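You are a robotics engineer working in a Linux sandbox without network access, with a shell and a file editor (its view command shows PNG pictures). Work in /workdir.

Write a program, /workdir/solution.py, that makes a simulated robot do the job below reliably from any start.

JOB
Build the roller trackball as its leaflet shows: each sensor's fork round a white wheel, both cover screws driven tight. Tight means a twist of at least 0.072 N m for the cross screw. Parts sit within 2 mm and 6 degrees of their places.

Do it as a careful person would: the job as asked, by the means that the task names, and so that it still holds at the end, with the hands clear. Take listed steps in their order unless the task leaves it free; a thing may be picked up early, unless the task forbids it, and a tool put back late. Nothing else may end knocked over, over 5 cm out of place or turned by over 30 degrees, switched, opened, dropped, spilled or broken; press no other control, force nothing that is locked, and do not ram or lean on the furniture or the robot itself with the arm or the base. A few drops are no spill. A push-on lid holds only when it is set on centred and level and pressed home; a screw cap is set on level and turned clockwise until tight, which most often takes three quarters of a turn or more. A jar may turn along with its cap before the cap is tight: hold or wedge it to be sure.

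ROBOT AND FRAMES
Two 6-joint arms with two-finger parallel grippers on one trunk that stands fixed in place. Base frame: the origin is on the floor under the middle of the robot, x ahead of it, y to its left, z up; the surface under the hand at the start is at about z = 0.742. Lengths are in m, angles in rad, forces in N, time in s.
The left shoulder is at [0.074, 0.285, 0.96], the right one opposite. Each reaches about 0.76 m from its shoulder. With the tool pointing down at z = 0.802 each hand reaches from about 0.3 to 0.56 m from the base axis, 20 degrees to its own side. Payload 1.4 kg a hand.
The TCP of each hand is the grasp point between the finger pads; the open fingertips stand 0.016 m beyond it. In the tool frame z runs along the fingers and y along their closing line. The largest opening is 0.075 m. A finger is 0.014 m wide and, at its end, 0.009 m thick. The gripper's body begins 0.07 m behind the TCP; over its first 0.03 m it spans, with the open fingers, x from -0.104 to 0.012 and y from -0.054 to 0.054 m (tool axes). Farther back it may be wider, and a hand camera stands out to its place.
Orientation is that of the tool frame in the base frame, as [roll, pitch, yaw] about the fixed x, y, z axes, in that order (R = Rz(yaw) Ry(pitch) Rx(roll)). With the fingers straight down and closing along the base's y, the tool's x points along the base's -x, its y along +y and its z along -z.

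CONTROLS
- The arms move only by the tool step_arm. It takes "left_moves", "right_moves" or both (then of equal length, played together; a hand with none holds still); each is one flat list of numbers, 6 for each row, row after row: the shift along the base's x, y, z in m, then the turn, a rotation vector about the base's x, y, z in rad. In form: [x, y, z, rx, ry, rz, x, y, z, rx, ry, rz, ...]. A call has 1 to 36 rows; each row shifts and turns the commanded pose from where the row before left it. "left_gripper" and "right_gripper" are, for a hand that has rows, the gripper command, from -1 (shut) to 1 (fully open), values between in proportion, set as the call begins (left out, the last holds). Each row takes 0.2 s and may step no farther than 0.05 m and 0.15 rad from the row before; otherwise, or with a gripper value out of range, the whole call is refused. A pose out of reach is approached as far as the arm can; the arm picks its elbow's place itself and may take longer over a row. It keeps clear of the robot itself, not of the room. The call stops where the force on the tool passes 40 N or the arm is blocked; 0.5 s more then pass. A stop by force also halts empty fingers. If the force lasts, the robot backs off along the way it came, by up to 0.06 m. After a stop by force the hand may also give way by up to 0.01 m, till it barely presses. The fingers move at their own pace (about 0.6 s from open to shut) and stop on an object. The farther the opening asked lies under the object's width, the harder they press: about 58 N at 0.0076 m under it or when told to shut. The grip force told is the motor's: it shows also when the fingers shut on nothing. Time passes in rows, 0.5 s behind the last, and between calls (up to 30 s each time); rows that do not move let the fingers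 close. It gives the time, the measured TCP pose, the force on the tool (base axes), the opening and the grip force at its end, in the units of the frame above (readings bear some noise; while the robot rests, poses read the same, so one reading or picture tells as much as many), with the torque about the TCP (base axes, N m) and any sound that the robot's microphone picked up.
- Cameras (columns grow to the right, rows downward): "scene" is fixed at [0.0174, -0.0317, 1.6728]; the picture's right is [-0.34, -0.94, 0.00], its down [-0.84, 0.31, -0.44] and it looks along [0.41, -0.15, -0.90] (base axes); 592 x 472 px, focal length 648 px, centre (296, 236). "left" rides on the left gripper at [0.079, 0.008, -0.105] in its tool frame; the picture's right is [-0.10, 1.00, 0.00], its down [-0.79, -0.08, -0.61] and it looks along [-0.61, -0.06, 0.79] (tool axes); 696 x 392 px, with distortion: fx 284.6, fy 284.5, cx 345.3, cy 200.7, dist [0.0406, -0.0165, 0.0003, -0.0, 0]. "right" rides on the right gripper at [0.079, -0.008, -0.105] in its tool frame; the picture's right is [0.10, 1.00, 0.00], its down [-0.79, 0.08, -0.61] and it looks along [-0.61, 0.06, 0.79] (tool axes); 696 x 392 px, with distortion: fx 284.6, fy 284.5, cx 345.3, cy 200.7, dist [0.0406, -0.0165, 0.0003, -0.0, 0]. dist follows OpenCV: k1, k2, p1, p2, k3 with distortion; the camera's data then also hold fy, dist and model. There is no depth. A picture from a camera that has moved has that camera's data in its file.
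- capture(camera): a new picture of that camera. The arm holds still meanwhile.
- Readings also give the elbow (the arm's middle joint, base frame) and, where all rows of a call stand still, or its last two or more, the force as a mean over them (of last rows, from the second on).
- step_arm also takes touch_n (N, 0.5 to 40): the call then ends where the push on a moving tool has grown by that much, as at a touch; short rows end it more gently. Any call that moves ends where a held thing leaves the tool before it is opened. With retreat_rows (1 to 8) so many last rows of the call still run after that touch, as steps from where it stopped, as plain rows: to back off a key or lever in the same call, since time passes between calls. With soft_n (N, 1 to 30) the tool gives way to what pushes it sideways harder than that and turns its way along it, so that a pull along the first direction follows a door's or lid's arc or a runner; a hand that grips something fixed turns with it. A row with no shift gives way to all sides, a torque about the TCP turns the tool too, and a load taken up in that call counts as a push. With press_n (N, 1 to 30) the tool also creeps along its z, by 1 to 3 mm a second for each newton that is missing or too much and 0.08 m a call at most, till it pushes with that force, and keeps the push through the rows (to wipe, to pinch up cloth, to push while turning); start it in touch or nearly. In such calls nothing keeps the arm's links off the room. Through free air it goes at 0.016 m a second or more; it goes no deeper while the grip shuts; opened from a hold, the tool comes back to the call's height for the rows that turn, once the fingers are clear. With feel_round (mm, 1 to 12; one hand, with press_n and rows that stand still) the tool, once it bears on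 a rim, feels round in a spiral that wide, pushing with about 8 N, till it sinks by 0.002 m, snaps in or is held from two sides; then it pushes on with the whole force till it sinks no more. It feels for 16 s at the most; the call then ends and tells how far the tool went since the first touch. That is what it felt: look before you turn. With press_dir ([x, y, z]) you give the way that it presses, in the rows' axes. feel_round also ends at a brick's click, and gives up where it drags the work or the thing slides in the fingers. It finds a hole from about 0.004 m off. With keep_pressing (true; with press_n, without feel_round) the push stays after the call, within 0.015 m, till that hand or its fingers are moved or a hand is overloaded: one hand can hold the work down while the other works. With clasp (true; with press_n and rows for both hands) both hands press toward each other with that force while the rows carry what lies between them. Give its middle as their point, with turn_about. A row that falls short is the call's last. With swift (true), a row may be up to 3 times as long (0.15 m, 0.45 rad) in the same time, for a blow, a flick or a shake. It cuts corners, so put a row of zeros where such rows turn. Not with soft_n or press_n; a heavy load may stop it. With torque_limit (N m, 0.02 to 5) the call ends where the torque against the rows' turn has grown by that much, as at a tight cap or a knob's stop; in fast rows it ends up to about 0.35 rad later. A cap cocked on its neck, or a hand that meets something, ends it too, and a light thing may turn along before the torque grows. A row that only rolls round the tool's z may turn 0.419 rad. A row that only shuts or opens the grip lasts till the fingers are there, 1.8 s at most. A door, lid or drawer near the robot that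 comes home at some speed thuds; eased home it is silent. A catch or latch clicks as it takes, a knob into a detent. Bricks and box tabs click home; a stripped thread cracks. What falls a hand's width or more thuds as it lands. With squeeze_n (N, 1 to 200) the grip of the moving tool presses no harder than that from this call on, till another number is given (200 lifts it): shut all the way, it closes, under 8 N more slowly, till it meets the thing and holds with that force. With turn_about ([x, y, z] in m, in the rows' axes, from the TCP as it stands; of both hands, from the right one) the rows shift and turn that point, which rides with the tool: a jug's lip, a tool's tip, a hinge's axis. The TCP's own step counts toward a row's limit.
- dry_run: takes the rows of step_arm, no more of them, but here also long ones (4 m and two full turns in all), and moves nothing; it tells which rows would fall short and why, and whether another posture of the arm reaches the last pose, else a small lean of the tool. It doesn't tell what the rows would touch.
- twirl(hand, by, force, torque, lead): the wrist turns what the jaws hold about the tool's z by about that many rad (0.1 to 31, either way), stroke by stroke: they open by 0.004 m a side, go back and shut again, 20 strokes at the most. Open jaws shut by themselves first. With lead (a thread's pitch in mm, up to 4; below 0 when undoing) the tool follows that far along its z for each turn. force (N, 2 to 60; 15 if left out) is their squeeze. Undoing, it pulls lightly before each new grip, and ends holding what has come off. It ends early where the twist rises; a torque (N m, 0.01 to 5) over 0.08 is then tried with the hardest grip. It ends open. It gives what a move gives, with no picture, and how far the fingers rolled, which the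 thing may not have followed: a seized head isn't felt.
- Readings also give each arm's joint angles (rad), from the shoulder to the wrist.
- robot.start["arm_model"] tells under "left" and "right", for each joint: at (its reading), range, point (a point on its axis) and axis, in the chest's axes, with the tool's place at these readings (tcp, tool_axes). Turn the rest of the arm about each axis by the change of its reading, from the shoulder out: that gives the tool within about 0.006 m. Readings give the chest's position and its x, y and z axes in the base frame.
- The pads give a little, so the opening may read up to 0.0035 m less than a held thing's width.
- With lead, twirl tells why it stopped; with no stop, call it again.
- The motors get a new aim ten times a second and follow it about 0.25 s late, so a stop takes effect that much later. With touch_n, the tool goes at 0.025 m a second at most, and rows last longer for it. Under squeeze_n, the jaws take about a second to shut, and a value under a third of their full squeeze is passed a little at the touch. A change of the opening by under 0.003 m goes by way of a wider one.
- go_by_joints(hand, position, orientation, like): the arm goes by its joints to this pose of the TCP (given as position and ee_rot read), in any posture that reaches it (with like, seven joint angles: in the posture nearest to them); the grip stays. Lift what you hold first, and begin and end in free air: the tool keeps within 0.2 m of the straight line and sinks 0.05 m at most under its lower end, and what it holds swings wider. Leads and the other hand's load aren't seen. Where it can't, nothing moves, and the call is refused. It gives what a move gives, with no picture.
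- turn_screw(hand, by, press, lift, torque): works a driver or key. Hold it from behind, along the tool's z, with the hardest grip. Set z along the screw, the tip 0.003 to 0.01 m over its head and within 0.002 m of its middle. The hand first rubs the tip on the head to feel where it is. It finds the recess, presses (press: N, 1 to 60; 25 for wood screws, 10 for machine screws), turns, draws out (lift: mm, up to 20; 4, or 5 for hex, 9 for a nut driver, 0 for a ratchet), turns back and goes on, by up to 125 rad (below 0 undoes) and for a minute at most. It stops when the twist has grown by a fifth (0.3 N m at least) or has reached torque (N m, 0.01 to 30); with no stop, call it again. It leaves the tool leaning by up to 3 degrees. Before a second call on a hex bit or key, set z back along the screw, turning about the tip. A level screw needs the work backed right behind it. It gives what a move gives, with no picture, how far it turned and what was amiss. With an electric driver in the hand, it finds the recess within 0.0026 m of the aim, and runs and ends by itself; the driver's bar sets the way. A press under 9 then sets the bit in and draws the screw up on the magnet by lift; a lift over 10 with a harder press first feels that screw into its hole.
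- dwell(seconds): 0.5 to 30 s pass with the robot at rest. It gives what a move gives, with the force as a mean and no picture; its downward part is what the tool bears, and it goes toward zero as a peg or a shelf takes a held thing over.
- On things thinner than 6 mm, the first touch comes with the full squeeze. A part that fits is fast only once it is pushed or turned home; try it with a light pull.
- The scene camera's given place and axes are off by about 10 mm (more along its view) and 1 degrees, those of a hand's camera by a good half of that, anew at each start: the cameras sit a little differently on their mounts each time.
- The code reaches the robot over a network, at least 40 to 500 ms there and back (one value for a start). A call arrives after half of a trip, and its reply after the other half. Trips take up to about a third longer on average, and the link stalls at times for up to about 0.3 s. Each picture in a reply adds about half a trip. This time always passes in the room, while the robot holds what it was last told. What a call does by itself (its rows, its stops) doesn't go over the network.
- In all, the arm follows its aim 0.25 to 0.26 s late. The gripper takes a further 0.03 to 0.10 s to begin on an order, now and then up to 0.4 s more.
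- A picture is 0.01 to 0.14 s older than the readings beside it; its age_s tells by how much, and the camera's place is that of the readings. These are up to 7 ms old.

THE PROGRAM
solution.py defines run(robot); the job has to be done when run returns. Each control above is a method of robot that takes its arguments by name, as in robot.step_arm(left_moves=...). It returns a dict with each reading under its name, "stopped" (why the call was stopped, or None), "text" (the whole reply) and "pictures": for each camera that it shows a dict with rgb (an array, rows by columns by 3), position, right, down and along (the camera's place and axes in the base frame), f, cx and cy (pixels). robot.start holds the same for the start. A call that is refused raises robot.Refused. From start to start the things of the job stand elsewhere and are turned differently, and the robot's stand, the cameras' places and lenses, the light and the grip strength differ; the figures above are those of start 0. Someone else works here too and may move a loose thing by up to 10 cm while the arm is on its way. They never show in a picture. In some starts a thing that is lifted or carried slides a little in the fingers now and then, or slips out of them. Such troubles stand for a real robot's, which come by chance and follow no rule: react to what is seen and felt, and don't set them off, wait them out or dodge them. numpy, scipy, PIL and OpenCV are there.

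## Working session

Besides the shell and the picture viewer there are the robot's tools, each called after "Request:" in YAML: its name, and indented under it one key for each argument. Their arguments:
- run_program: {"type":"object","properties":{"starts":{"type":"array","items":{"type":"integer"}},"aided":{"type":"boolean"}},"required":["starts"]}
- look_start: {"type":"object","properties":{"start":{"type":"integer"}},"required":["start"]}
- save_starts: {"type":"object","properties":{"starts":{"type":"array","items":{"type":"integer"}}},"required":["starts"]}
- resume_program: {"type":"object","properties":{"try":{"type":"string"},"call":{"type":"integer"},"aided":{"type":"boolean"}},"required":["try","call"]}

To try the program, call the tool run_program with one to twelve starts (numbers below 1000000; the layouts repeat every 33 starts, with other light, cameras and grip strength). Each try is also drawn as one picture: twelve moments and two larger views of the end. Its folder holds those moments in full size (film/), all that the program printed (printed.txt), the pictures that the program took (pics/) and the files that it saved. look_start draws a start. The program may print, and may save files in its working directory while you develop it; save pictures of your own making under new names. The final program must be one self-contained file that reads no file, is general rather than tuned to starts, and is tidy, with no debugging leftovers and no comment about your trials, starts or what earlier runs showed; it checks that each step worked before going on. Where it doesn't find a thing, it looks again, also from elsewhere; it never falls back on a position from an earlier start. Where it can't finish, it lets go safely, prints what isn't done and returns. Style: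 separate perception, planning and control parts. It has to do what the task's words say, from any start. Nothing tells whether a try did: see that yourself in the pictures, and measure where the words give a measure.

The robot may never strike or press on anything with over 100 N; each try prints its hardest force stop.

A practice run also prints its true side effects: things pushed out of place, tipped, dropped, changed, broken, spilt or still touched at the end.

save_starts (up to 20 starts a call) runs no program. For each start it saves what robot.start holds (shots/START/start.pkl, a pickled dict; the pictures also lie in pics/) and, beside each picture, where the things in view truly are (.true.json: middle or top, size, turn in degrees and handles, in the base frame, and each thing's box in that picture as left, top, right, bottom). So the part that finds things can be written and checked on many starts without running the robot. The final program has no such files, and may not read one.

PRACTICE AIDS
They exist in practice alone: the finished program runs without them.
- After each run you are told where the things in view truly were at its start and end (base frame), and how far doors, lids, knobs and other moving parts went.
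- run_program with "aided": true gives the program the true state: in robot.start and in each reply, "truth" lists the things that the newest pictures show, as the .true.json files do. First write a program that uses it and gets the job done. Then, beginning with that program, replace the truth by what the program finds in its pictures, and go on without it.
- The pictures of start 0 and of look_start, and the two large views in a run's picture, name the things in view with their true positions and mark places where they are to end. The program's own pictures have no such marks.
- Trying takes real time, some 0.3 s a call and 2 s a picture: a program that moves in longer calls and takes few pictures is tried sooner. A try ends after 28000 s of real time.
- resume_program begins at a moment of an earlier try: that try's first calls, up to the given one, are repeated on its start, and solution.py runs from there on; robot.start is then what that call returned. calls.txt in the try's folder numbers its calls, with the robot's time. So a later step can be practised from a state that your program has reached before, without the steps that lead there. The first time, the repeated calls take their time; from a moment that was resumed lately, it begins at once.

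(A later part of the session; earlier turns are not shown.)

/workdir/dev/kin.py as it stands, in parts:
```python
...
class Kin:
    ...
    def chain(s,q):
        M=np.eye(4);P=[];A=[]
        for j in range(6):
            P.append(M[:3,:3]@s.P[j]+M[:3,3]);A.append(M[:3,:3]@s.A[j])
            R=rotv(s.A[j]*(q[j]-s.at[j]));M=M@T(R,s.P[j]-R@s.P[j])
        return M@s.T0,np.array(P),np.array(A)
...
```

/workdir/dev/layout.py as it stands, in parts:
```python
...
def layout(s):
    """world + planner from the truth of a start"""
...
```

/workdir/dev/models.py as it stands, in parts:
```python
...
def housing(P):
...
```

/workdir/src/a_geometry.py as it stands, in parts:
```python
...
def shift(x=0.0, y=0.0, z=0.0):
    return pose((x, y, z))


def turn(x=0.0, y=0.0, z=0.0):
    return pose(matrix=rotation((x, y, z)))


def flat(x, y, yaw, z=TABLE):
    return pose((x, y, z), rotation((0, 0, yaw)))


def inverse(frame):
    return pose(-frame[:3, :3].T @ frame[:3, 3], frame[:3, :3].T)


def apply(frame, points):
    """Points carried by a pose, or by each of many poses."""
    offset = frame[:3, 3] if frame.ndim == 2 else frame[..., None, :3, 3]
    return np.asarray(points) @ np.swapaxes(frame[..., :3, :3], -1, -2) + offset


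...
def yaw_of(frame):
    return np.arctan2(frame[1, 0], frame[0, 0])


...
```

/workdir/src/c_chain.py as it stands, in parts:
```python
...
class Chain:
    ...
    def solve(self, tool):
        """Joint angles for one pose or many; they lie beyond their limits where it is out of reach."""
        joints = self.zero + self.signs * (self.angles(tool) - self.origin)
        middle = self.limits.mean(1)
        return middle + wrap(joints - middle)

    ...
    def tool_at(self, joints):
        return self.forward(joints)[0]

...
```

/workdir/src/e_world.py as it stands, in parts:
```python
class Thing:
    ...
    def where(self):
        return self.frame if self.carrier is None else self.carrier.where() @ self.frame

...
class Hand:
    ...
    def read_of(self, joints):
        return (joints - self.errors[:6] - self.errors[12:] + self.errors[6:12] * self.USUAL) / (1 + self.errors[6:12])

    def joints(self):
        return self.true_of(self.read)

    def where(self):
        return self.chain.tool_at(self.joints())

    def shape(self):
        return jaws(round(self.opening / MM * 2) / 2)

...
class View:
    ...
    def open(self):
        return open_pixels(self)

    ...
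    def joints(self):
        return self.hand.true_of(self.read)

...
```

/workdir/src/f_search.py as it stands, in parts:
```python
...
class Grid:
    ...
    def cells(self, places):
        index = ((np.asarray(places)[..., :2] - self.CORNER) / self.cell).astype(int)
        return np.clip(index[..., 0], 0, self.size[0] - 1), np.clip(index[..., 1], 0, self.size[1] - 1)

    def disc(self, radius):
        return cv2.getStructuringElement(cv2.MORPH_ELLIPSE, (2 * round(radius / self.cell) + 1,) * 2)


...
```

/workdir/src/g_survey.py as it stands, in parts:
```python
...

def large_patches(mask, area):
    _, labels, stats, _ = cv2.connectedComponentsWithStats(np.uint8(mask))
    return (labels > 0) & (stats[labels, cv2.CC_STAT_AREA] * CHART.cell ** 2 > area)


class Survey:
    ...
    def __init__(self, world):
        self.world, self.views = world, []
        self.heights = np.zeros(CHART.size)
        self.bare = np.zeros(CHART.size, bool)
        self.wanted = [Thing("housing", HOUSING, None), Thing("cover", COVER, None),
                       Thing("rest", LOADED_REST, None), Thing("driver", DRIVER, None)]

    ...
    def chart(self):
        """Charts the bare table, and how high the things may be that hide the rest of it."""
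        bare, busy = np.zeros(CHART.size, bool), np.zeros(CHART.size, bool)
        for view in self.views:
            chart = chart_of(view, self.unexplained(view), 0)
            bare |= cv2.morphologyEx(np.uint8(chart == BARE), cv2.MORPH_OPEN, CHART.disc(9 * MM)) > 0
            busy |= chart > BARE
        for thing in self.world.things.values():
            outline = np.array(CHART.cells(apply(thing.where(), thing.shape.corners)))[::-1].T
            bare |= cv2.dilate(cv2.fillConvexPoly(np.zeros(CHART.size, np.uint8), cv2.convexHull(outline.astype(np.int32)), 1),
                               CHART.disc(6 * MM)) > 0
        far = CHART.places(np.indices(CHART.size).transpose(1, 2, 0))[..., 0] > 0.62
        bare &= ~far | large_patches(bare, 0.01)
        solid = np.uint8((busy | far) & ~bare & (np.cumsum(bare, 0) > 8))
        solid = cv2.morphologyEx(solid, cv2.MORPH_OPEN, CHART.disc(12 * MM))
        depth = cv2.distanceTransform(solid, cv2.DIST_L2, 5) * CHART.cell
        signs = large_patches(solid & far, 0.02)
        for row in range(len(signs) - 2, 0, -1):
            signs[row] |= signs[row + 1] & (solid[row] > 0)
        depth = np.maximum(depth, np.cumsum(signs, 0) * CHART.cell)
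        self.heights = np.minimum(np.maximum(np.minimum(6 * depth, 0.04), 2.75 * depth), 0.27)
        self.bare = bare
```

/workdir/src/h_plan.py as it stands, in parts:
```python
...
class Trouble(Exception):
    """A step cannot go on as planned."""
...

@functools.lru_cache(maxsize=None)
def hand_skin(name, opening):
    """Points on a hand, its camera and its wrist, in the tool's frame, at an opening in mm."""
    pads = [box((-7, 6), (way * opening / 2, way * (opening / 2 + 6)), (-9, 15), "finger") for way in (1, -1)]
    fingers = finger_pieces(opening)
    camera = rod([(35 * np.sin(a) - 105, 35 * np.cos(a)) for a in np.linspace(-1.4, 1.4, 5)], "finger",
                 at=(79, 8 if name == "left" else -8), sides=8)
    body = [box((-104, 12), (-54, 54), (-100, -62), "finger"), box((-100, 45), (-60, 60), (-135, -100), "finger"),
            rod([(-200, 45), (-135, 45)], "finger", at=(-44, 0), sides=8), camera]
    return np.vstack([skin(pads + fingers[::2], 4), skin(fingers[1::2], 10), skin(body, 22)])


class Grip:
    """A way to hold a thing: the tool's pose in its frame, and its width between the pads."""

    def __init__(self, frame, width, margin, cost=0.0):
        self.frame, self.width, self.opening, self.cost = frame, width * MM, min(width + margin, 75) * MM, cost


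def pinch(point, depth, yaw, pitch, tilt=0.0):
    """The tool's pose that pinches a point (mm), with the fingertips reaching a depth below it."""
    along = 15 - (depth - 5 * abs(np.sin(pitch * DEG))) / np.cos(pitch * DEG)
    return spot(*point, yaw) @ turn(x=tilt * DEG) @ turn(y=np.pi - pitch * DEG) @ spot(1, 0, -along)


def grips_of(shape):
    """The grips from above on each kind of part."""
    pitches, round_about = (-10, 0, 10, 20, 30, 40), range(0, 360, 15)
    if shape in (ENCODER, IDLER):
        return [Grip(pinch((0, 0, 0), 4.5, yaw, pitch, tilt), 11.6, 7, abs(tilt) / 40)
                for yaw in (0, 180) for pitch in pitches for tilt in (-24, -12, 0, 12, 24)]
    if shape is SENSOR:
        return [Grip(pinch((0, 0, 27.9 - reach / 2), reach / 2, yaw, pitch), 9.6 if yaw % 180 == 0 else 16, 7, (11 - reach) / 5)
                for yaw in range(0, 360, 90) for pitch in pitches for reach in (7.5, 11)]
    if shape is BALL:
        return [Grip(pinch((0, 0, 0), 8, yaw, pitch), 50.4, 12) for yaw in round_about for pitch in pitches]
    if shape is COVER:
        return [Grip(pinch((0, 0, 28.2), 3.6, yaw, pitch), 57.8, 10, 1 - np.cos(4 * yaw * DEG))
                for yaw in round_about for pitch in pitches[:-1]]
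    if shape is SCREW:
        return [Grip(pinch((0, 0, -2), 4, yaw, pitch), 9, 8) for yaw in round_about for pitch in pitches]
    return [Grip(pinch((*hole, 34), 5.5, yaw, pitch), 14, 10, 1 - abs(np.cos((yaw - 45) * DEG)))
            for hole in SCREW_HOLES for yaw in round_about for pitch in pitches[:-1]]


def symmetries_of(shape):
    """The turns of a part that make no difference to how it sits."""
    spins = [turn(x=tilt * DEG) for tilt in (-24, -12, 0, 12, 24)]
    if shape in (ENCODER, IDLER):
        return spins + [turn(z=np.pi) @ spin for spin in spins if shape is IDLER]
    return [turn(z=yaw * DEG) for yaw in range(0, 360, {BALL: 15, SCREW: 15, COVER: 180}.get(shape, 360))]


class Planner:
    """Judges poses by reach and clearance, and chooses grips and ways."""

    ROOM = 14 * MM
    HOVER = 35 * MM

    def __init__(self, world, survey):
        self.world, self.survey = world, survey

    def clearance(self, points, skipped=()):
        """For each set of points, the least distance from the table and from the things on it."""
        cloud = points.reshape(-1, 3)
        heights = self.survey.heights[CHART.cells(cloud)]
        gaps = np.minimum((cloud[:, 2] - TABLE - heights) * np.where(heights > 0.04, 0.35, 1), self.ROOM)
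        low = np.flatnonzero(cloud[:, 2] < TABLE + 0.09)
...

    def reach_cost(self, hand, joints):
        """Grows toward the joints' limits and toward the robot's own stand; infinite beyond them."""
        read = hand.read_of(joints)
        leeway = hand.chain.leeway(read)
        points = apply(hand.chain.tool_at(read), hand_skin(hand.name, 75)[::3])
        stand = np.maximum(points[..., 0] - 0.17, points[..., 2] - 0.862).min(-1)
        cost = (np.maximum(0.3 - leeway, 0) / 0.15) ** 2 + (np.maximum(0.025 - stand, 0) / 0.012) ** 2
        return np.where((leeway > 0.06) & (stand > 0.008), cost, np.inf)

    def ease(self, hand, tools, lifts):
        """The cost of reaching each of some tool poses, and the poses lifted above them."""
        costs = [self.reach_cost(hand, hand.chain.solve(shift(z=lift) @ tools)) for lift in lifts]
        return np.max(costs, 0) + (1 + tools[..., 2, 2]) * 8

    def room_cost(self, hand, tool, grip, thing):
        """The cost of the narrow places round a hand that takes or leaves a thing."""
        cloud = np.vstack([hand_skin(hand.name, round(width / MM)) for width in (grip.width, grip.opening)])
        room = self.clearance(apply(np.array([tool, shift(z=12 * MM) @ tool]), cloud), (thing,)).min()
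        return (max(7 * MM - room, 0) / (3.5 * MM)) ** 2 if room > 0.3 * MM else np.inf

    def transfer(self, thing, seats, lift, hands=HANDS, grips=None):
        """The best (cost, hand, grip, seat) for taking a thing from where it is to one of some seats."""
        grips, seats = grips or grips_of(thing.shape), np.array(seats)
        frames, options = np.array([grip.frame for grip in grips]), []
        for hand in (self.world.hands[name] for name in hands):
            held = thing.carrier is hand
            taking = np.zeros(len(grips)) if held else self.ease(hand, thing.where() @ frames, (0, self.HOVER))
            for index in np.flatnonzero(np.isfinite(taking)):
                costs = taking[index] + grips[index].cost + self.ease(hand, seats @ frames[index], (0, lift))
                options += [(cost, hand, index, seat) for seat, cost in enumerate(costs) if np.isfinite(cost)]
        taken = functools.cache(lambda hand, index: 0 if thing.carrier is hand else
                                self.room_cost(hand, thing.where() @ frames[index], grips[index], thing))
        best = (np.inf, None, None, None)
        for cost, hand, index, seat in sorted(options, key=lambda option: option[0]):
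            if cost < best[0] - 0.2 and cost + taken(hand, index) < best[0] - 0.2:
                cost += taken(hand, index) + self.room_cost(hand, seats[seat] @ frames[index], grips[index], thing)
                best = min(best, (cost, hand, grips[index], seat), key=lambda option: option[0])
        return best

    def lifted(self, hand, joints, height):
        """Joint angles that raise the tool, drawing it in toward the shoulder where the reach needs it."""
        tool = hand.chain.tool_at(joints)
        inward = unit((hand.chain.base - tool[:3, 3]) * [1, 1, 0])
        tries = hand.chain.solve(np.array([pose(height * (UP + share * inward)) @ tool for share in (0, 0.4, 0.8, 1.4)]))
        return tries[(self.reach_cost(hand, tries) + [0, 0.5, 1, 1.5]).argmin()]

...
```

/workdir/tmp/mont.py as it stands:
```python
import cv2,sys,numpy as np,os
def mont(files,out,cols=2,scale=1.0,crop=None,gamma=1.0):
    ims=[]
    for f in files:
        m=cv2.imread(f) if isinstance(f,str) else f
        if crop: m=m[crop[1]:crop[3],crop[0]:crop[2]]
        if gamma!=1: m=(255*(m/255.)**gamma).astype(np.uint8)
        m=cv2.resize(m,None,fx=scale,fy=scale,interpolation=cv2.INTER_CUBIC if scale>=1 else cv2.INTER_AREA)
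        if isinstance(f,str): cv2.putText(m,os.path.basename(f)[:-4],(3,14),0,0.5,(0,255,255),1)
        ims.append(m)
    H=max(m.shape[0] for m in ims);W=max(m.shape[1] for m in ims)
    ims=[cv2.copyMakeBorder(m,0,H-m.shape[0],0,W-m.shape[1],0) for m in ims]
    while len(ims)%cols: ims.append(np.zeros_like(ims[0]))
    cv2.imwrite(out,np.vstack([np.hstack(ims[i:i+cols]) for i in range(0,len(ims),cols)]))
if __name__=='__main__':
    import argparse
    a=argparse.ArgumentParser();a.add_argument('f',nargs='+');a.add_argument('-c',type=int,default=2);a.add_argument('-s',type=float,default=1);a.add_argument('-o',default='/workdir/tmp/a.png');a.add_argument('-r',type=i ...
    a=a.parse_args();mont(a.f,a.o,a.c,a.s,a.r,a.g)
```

```bash
cd /workdir; python - <<'E'
p='src/h_plan.py';s=open(p).read()
a=s.index("    def reach_cost");b=s.index("    def lifted")
s=s[:a]+'''    def reach_cost(self, hand, joints):
        """Grows toward the joints' limits and toward the robot's own stand; infinite beyond them."""
        read = hand.read_of(joints)
        leeway, costs = hand.chain.leeway(read), np.full(joints.shape[:-1], np.inf)
        within = leeway > 0.06
        points = apply(hand.chain.tool_at(read[within]), hand_skin(hand.name, 75)[::-4][:110])
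        stand = np.maximum(points[..., 0] - 0.17, points[..., 2] - 0.862).min(-1)
        costs[within] = (np.maximum(0.3 - leeway[within], 0) / 0.15) ** 2 \\
            + np.where(stand > 0.008, (np.maximum(0.025 - stand, 0) / 0.012) ** 2, np.inf)
        return costs

    def ease(self, hand, tools, lift=HOVER):
        """The cost of reaching each of some tool poses from a height above it."""
        costs = self.reach_cost(hand, hand.chain.solve(tools))
        within = np.isfinite(costs)
        costs[within] = np.maximum(costs[within], self.reach_cost(hand, hand.chain.solve(shift(z=lift) @ tools[within])))
        return costs + (1 + tools[..., 2, 2]) * 8

    def room_cost(self, hand, tool, grip, thing):
        """The cost of the narrow places round a hand that takes or leaves a thing."""
        cloud = np.vstack([hand_skin(hand.name, round(width / MM)) for width in (grip.width, grip.opening)])
        room = self.clearance(apply(np.array([tool, shift(z=12 * MM) @ tool]), cloud), (thing,)).min()
        return (max(7 * MM - room, 0) / (3.5 * MM)) ** 2 if room > 0.3 * MM else np.inf

    def takings(self, thing, hands=HANDS):
        """The (cost, hand, grip) by which a thing can be taken, or the grip that holds it now."""
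        if isinstance(thing.carrier, Hand):
            return [(0.0, thing.carrier, Grip(inverse(thing.frame), thing.grip.width, thing.grip.opening))]
        grips = grips_of(thing.shape)
        tools = thing.where() @ np.array([grip.frame for grip in grips])
        found = [(cost + grip.cost + self.room_cost(hand, tool, grip, thing), hand, grip)
                 for hand in (self.world.hands[name] for name in hands)
                 for cost, tool, grip in zip(self.ease(hand, tools), tools, grips) if cost < 12]
        return [taking for taking in found if np.isfinite(taking[0])]

    def transfer(self, thing, seats, extra=0.0, lift=HOVER, hands=HANDS):
        """The best (cost, hand, grip, seat's index) for bringing a thing to one of some seats."""
        seats = np.array(seats)
        options = [(cost, hand, grip, index) for taking, hand, grip in self.takings(thing, hands)
                   for index, cost in enumerate(taking + extra + self.ease(hand, seats @ grip.frame, lift)) if cost < np.inf]
        best = (np.inf, None, None, None)
        for cost, hand, grip, index in sorted(options, key=lambda option: option[0])[:400]:
            if cost < best[0] - 0.3:
                cost += self.room_cost(hand, seats[index] @ grip.frame, grip, thing)
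                best = min(best, (cost, hand, grip, index), key=lambda option: option[0])
        return best

    def free_poses(self, thing, places, yaws, margin):
        """The level poses, of some places and yaws, at which a thing has bare table under and round it."""
        free = self.survey.bare & (self.survey.heights == 0)
        for other in self.world.things.values():
            if other.carrier is None and other is not thing:
                free &= ~footprint(other)
        low, high = thing.shape.corners.min(0) - margin, thing.shape.corners.max(0) + margin
        base = np.array([(x, y, 0) for x in np.linspace(low[0], high[0], 17) for y in np.linspace(low[1], high[1], 17)])
        poses = np.array([flat(*place, yaw) for place in places for yaw in yaws])
        return poses[free[CHART.cells(apply(poses, base))].all(1)]

    def relay(self, thing, seat):
        """Where to stand a part down so that it can be taken anew by a grip that suits its seat."""
        places = itertools.product(np.arange(0.26, 0.47, 0.025), np.arange(-0.36, 0.15, 0.025))
        poses = self.free_poses(thing, places, np.arange(0, 360, 30) * DEG, 20 * MM)
        onward = np.full(len(poses), np.inf)
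        for hand, grip in itertools.product(self.world.hands.values(), grips_of(thing.shape)):
            cost = grip.cost + self.ease(hand, (seat @ grip.frame)[None])[0]
            if cost < 6 and len(poses):
                cost += self.room_cost(hand, seat @ grip.frame, grip, thing)
                onward = np.minimum(onward, cost + self.ease(hand, poses @ grip.frame))
        if not np.isfinite(onward).any():
            raise Trouble(f"no place to regrip the {thing.name}")
        return poses, onward + np.linalg.norm(poses[:, :2, 3] - thing.where()[:2, 3], axis=1) * 2

    def fitting_costs(self, thing, seat, moves):
        """The cost of bringing a part to its seat, for each of some ways in which the housing may be moved."""
        costs = np.full(len(moves), np.inf)
        takings = sorted(self.takings(thing), key=lambda taking: taking[0])
        for name in HANDS:
            hand, options = self.world.hands[name], []
            for cost, _, grip in [taking for taking in takings if taking[1] is hand][:16]:
                for symmetry in symmetries_of(thing.shape):
                    tool = seat @ symmetry @ grip.frame
                    options.append((cost + self.room_cost(hand, tool, grip, thing), tool))
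            for cost, tool in sorted(options, key=lambda option: option[0])[:30]:
                open_to_gain = cost < costs
                costs[open_to_gain] = np.minimum(costs[open_to_gain], cost + self.ease(hand, moves[open_to_gain] @ tool))
        return costs

    def stations(self, housing, groups):
        """Poses for the housing, its own first, and what the job costs at each; groups are (parts, seats)."""
        here = housing.where()
        places = [here[:2, 3], *itertools.product(np.arange(0.27, 0.42, 0.02), np.arange(-0.26, 0.0, 0.02))]
        poses = self.free_poses(housing, places, yaw_of(here) + np.arange(0, 360, 15) * DEG, 5 * MM)
        poses = np.array([here] + [here @ turn(z=k * np.pi / 2) for k in (1, 2, 3)] + list(poses[::1 + len(poses) // 400]))
        costs = np.where(self.screw_reach(poses) > self.SCREW_REACH, 2.0, 0.0)
        for parts, seats in groups:
            table = [[np.minimum(self.fitting_costs(part, here @ seat, poses @ inverse(here)), 8 if part.shape is SENSOR else 50)
                      for seat in seats] for part in parts]
            costs += np.min([sum(row[index] for row, index in zip(table, order))
                             for order in itertools.permutations(range(len(seats)), len(parts))], 0)
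        return poses, costs

    def screw_reach(self, poses):
        """How far the farther screw is from the right arm's base, for poses of the housing."""
        holes = apply(poses, np.c_[SCREW_HOLES, (0, 0)] * MM)
        return np.linalg.norm((holes - self.world.hands["right"].chain.base)[..., :2], axis=-1).max(-1)

'''+s[b:]
s=s.replace("    HOVER = 35 * MM\n","    HOVER = 35 * MM\n    SCREW_REACH = 0.37\n")
s=s.replace('''    def __init__(self, frame, width, margin, cost=0.0):
        self.frame, self.width, self.opening, self.cost = frame, width * MM, min(width + margin, 75) * MM, cost''','''    def __init__(self, frame, width, opening, cost=0.0):
        self.frame, self.width, self.opening, self.cost = frame, width, opening, cost''')
a=s.index("def grips_of");b=s.index("def symmetries_of")
s=s[:a]+'''@functools.lru_cache(maxsize=None)
def grips_of(shape):
    """The grips from above on each kind of part."""
    pitches, round_about = (-10, 0, 10, 20, 30, 40), range(0, 360, 15)
    if shape in (ENCODER, IDLER):
        grips = [(pinch((0, 0, 0), 4.5, yaw, pitch, tilt), 11.6, 7, abs(tilt) / 40)
                 for yaw in (0, 180) for pitch in pitches for tilt in (-24, -12, 0, 12, 24)]
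    elif shape is SENSOR:
        grips = [(pinch((0, 0, 27.9 - reach / 2), reach / 2, yaw, pitch), 16 if yaw % 180 else 9.6, 7, (11 - reach) / 5)
                 for yaw in range(0, 360, 90) for pitch in pitches for reach in (7.5, 11)]
    elif shape is BALL:
        grips = [(pinch((0, 0, 0), 8, yaw, pitch), 50.4, 12, 0) for yaw in round_about for pitch in pitches]
    elif shape is COVER:
        grips = [(pinch((0, 0, 28.2), 3.6, yaw, pitch), 57.8, 10, 1 - np.cos(4 * yaw * DEG))
                 for yaw in round_about for pitch in pitches[:-1]]
    elif shape is SCREW:
        grips = [(pinch((0, 0, -2), 4, yaw, pitch), 9, 8, 0) for yaw in round_about for pitch in pitches]
    else:
        grips = [(pinch((*hole, 34.5), 5.5, yaw, pitch), 14, 10, 2 - 2 * abs(np.cos((yaw - 45) * DEG)))
                 for hole in SCREW_HOLES for yaw in round_about for pitch in pitches[:-1]]
    return [Grip(frame, width * MM, (width + margin) * MM, cost) for frame, width, margin, cost in grips]


'''+s[b:]
open(p,'w').write(s)
p='src/g_survey.py';s=open(p).read()
a=s.index("            outline = np.array(CHART");b=s.index("        far = CHART")
s=s[:a]+"            bare |= cv2.dilate(np.uint8(footprint(thing)), CHART.disc(12 * MM)) > 0\n"+s[b:]
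s=s.replace('''def large_patches''','''def footprint(thing):
    outline = np.int32(CHART.cells(apply(thing.where(), thing.shape.corners)))[::-1].T.copy()
    return cv2.fillConvexPoly(np.zeros(CHART.size, np.uint8), cv2.convexHull(outline), 1) > 0


def large_patches''')
open(p,'w').write(s)
E
cat > tmp/t12.py <<'E'
import sys;sys.path.insert(0,'/workdir/dev')
from layout import *
import time
for s in map(int,sys.argv[1:]):
    W,S,P=layout(s);T=W.things
    H=T['housing'];out=f'{s:2d} ({H.frame[0,3]:.2f},{H.frame[1,3]:.2f},{yaw_of(H.frame)/DEG:4.0f})';t0=time.time()
    G=[([T['encoder 1'],T['encoder 2']],ENCODER_SEATS),([T['idler']],[IDLER_SEAT]),([T['sensor 1'],T['sensor 2']],SENSOR_SEATS)]
    poses,costs=P.stations(H,G);c,h,g,k=P.transfer(H,poses,costs,.05);out+=f' n{len(poses):3d} stay {costs[0]:4.0f} best {costs.min():4.1f} mv {c:4.1f}'
    if c+3<costs[0]: H.frame=poses[k];out+=f' {h.name[0]}({H.frame[0,3]:.2f},{H.frame[1,3]:.2f},{yaw_of(H.frame)/DEG:4.0f})'
    else: out+=' '*19
    out+=f' {time.time()-t0:2.0f}s'
    for parts,seats in G:
        seats=list(seats)
        tab={(p.name,i):P.transfer(p,[H.frame@st@y for y in symmetries_of(p.shape)]) for p in parts for i,st in enumerate(seats)}
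        o=min(itertools.permutations(range(len(seats))),key=lambda o:sum(min(tab[p.name,i][0],20) for p,i in zip(parts,o)))
        for p,i in zip(parts,o):
            c,h,g,k=tab[p.name,i]
            if c>8 and p.shape is SENSOR:
                ps,ex=P.relay(p,H.frame@seats[i]);c,h,g,k=P.transfer(p,ps,ex);out+='|R'
            else: out+='| '
            out+=f'{h.name[0]}{c:4.1f}' if h else 'NONE '
            p.carrier,p.frame=H,seats[i]
    print(out,f'r {P.screw_reach(H.frame):.2f}',flush=True)
E
(OMP_NUM_THREADS=1 python tmp/t12.py $(seq 0 16) > tmp/c.txt 2>&1 & OMP_NUM_THREADS=1 python tmp/t12.py $(seq 17 32) > tmp/d.txt 2>&1; wait); cat tmp/c.txt tmp/d.txt
```

```text
 0 (0.25,-0.12,-170) n260 stay   23 best 10.2 mv 10.2 r(0.31,-0.12,-140) 12s| l 2.2| r 2.2| r 2.2| r 1.8| r 1.8 r 0.35
 1 (0.24,-0.14, -12) n132 stay   26 best 10.8 mv 11.8 l(0.27,-0.12,-132) 12s| l 2.2| r 2.2| r 2.8| r 1.8| r 1.8 r 0.32
 2 (0.39,-0.07,-168) n252 stay   63 best 18.2 mv 18.2 l(0.39,-0.04,-138)  9s| l 5.5| r 3.4| r 3.4| r 2.1| r 1.8 r 0.47
 3 (0.23,-0.02, 165) n 44 stay   74 best 11.7 mv 12.0 r(0.37,-0.26,  75) 17s| r 3.5| r 2.4| r 2.2| r 5.6| r 1.8 r 0.37
 4 (0.38,-0.09,   4) n252 stay   14 best 13.8 mv 13.8                    14s| l 2.2| l 2.2| r 3.4| r 2.3| r 1.8 r 0.40
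 5 (0.32,-0.07,  17) n224 stay   16 best 12.6 mv 12.6 l(0.35,-0.10, -13) 13s| l 2.2| l 3.4| r 3.4| r 1.8| r 1.8 r 0.36
 6 (0.34,-0.01, -96) n172 stay   70 best 19.6 mv 19.6 r(0.34,-0.01,  39) 17s| l 2.2| l 2.2| r 3.4|RNONE | r 1.8 r 0.44
 7 (0.30,-0.01,-177) n124 stay   70 best 13.7 mv 13.7 l(0.33,-0.02, -57) 16s| l 2.2| l 2.2| l 3.4| r 2.1| r 1.8 r 0.44
 8 (0.38,-0.11,  80) n232 stay   13 best 11.5 mv 11.5                    16s| l 3.4| r 2.3| r 2.2| r 1.8| r 1.8 r 0.42
 9 (0.36,-0.13,-180) n188 stay   59 best 14.2 mv 14.2 r(0.36,-0.13,  90) 13s| r 3.4| r 2.2| r 2.2| r 1.8| r 2.6 r 0.40
10 (0.30,-0.10,  95) n252 stay   17 best 10.2 mv 10.2 l(0.33,-0.10, 140) 14s| r 2.2| r 2.2| r 2.2| r 1.8| r 1.8 r 0.37
11 (0.53,-0.33, 118) n  8 stay   67 best 18.1 mv 18.1 r(0.53,-0.33,  88) 10s| r 3.9| r 3.4| r 3.0| r 1.8| r 1.8 r 0.51
12 (0.27,-0.11, -91) n124 stay   62 best 11.1 mv 11.1 r(0.27,-0.11,-136) 13s| l 2.2| r 2.2| r 3.0| r 1.8| r 1.8 r 0.32
13 (0.30,-0.07,-154) n288 stay   12 best 10.5 mv 10.6                    12s| l 2.2| r 3.6| l 2.2| r 1.8| r 1.8 r 0.36
14 (0.37,-0.09,  97) n120 stay   20 best 15.6 mv 15.6 r(0.35,-0.08,  -8) 11s| l 4.1| r 3.4| r 3.4| r 1.8| r 3.0 r 0.37
15 (0.39,-0.01, -91) n120 stay   68 best 15.8 mv 15.8 l(0.37,-0.02,  14) 14s| l 2.5| l 3.4| r 3.4| l 2.0| r 2.6 r 0.44
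16 (0.25,-0.01,   2) n276 stay   21 best 18.1 mv 18.2 l(0.29,-0.06,-163) 16s| l 2.3| r 3.4| l 2.2| l 2.2|RNONE  r 0.35
17 (0.36,-0.06, -83) n116 stay   63 best 15.3 mv 15.3 r(0.35,-0.08,  -8)  8s| l 4.1| r 3.9| r 3.4| r 1.8| r 2.1 r 0.37
18 (0.31,-0.02,-112) n212 stay   20 best 14.1 mv 14.2 l(0.35,-0.02,   8)  9s| l 2.2| l 3.0| l 3.4| r 1.8| r 1.8 r 0.42
19 (0.31,-0.02,  -1) n370 stay   28 best 23.8 mv 23.8 l(0.33,-0.14,  -1) 11s| l 2.2| l 2.2| r 3.4|Rr 6.5|RNONE  r 0.33
20 (0.32,-0.10,  94) n320 stay   14 best 11.7 mv 11.7                    13s| r 3.4| r 2.5| r 2.2| r 2.4| r 2.0 r 0.38
21 (0.30,-0.03, 156) n136 stay   24 best 19.2 mv 19.2 l(0.33,-0.02,  51) 15s| l 2.2| l 2.2| l 2.2|RNONE | r 2.6 r 0.43
22 (0.28,-0.02,   0) n236 stay   20 best 10.5 mv 10.5 r(0.37,-0.12, -15) 14s| l 2.2| l 2.2| r 2.2| r 2.1| r 2.1 r 0.36
23 (0.32,-0.02, -43) n184 stay   16 best 12.9 mv 13.0                    20s| l 2.2| l 3.4| r 3.9| l 1.8| r 2.3 r 0.42
24 (0.23,-0.10,  22) n208 stay   71 best 16.4 mv 17.2 r(0.31,-0.16,  52) 19s| l 3.0| r 2.2| r 2.2|RNONE | r 1.8 r 0.34
25 (0.34,-0.08, -66) n148 stay   18 best 15.0 mv 15.0 l(0.35,-0.10,  -6) 13s| l 3.4| l 4.1| r 3.9| r 1.8| r 1.8 r 0.36
26 (0.26,-0.01,  98) n 84 stay   18 best 12.1 mv 12.9 l(0.27,-0.04,-157) 16s| l 2.6| r 2.2| r 3.0| r 1.8| r 2.5 r 0.36
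27 (0.31,-0.02, 118) n240 stay   16 best 12.6 mv 12.6                    13s| l 3.5| r 3.4| r 3.0| r 1.8| l 1.8 r 0.42
28 (0.31,-0.02, -92) n 80 stay   64 best 15.8 mv 15.8 r(0.31,-0.02,  58) 12s| l 3.3| l 2.4| l 2.2| r 2.1| r 3.7 r 0.42
29 (0.34,-0.01,  82) n 68 stay   17 best 12.4 mv 12.4 l(0.34,-0.01,  22)  8s| l 2.2| l 2.2| l 2.4| r 1.8| r 1.8 r 0.43
30 (0.30,-0.06, -14) n402 stay   14 best 11.4 mv 11.5                    11s| l 3.6| l 2.2| l 2.2| r 4.3| r 2.2 r 0.36
31 (0.33,-0.03,  12) n168 stay   22 best 20.0 mv 20.0                     9s| l 3.5| l 3.4| r 3.4| r 1.8|Rr 4.4 r 0.40
32 (0.34,-0.03, -84) n228 stay   62 best 14.1 mv 14.1 l(0.37,-0.04, -54) 11s| l 2.2| l 2.2| l 3.4| r 1.8| r 2.5 r 0.45
```

```bash
cd /workdir; cat > tmp/t13.py <<'E'
import sys;sys.path.insert(0,'/workdir/dev')
from layout import *
for s in range(33):
    W,S,P=layout(s);T=W.things
    for n in('sensor 1','sensor 2'):
        t=T[n];k=P.takings(t)
        if len(k)>3: continue
        G=grips_of(SENSOR);tools=t.where()@np.array([g.frame for g in G])
        print(s,n,t.frame[:2,3],round(yaw_of(t.frame)/DEG),len(k),{h:(int(np.isfinite(P.ease(W.hands[h],tools)).sum()),int((W.hands[h].chain.leeway(W.hands[h].chain.solve(tools))>.06).sum())) for h in HANDS},'room ok',sum(np.isfinite(P.room_cost(W.hands['left'],x,g,t)) for x,g in zip(tools,G)),'rest',T['rest'].frame[:2,3],'H',T['housing'].frame[:2,3],'D',T['driver'].frame[:2,3])
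E
OMP_NUM_THREADS=1 python tmp/t13.py
```

```text
6 sensor 1 [ 0.6  -0.13] 19 0 {'left': (0, 0), 'right': (6, 6)} room ok 0 rest [0.52 0.03] H [ 0.34 -0.01] D [0.33 0.14]
16 sensor 2 [ 0.19 -0.13] -34 0 {'left': (0, 24), 'right': (0, 32)} room ok 47 rest [0.47 0.  ] H [ 0.25 -0.01] D [0.28 0.11]Traceback (most recent call last):
  File "/workdir/tmp/t13.py", line 9, in <module>
    print(s,n,t.frame[:2,3],round(yaw_of(t.frame)/DEG),len(k),{h:(int(np.isfinite(P.ease(W.hands[h],tools)).sum()),int((W.hands[h].chain.leeway(W.hands[h].chain.solve(tools))>.06).sum())) for h in HANDS},'room ok',sum(np.isfinite(P.room_cost(W.hands['left'],x,g,t)) for x,g in zip(tools,G)),'rest',T['rest'].frame[:2,3],'H',T['housing'].frame[:2,3],'D',T['driver'].frame[:2,3])
                                                                                                                                                                                                                                                                                                                                                                 ~^^^^^^^^^^
KeyError: 'driver'
```

```bash
cd /workdir; sed -i "s/,'D',T\['driver'\].frame\[:2,3\])/)/" tmp/t13.py; OMP_NUM_THREADS=1 python tmp/t13.py 2>&1 | tail -n +3; python tmp/mont.py shots/{6,19,21,24}/pics/000_scene.png -c 4 -s 0.62
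```

```text
19 sensor 1 [ 0.59 -0.12] 7 2 {'left': (0, 0), 'right': (6, 6)} room ok 2 rest [0.51 0.01] H [ 0.31 -0.02]
19 sensor 2 [ 0.61 -0.24] 89 0 {'left': (0, 0), 'right': (6, 6)} room ok 0 rest [0.51 0.01] H [ 0.31 -0.02]
21 sensor 1 [0.54 0.19] -127 0 {'left': (24, 24), 'right': (0, 0)} room ok 0 rest [0.47 0.01] H [ 0.3  -0.03]
24 sensor 1 [ 0.21 -0.26] -109 0 {'left': (0, 8), 'right': (0, 24)} room ok 44 rest [ 0.44 -0.02] H [ 0.23 -0.1 ]
```

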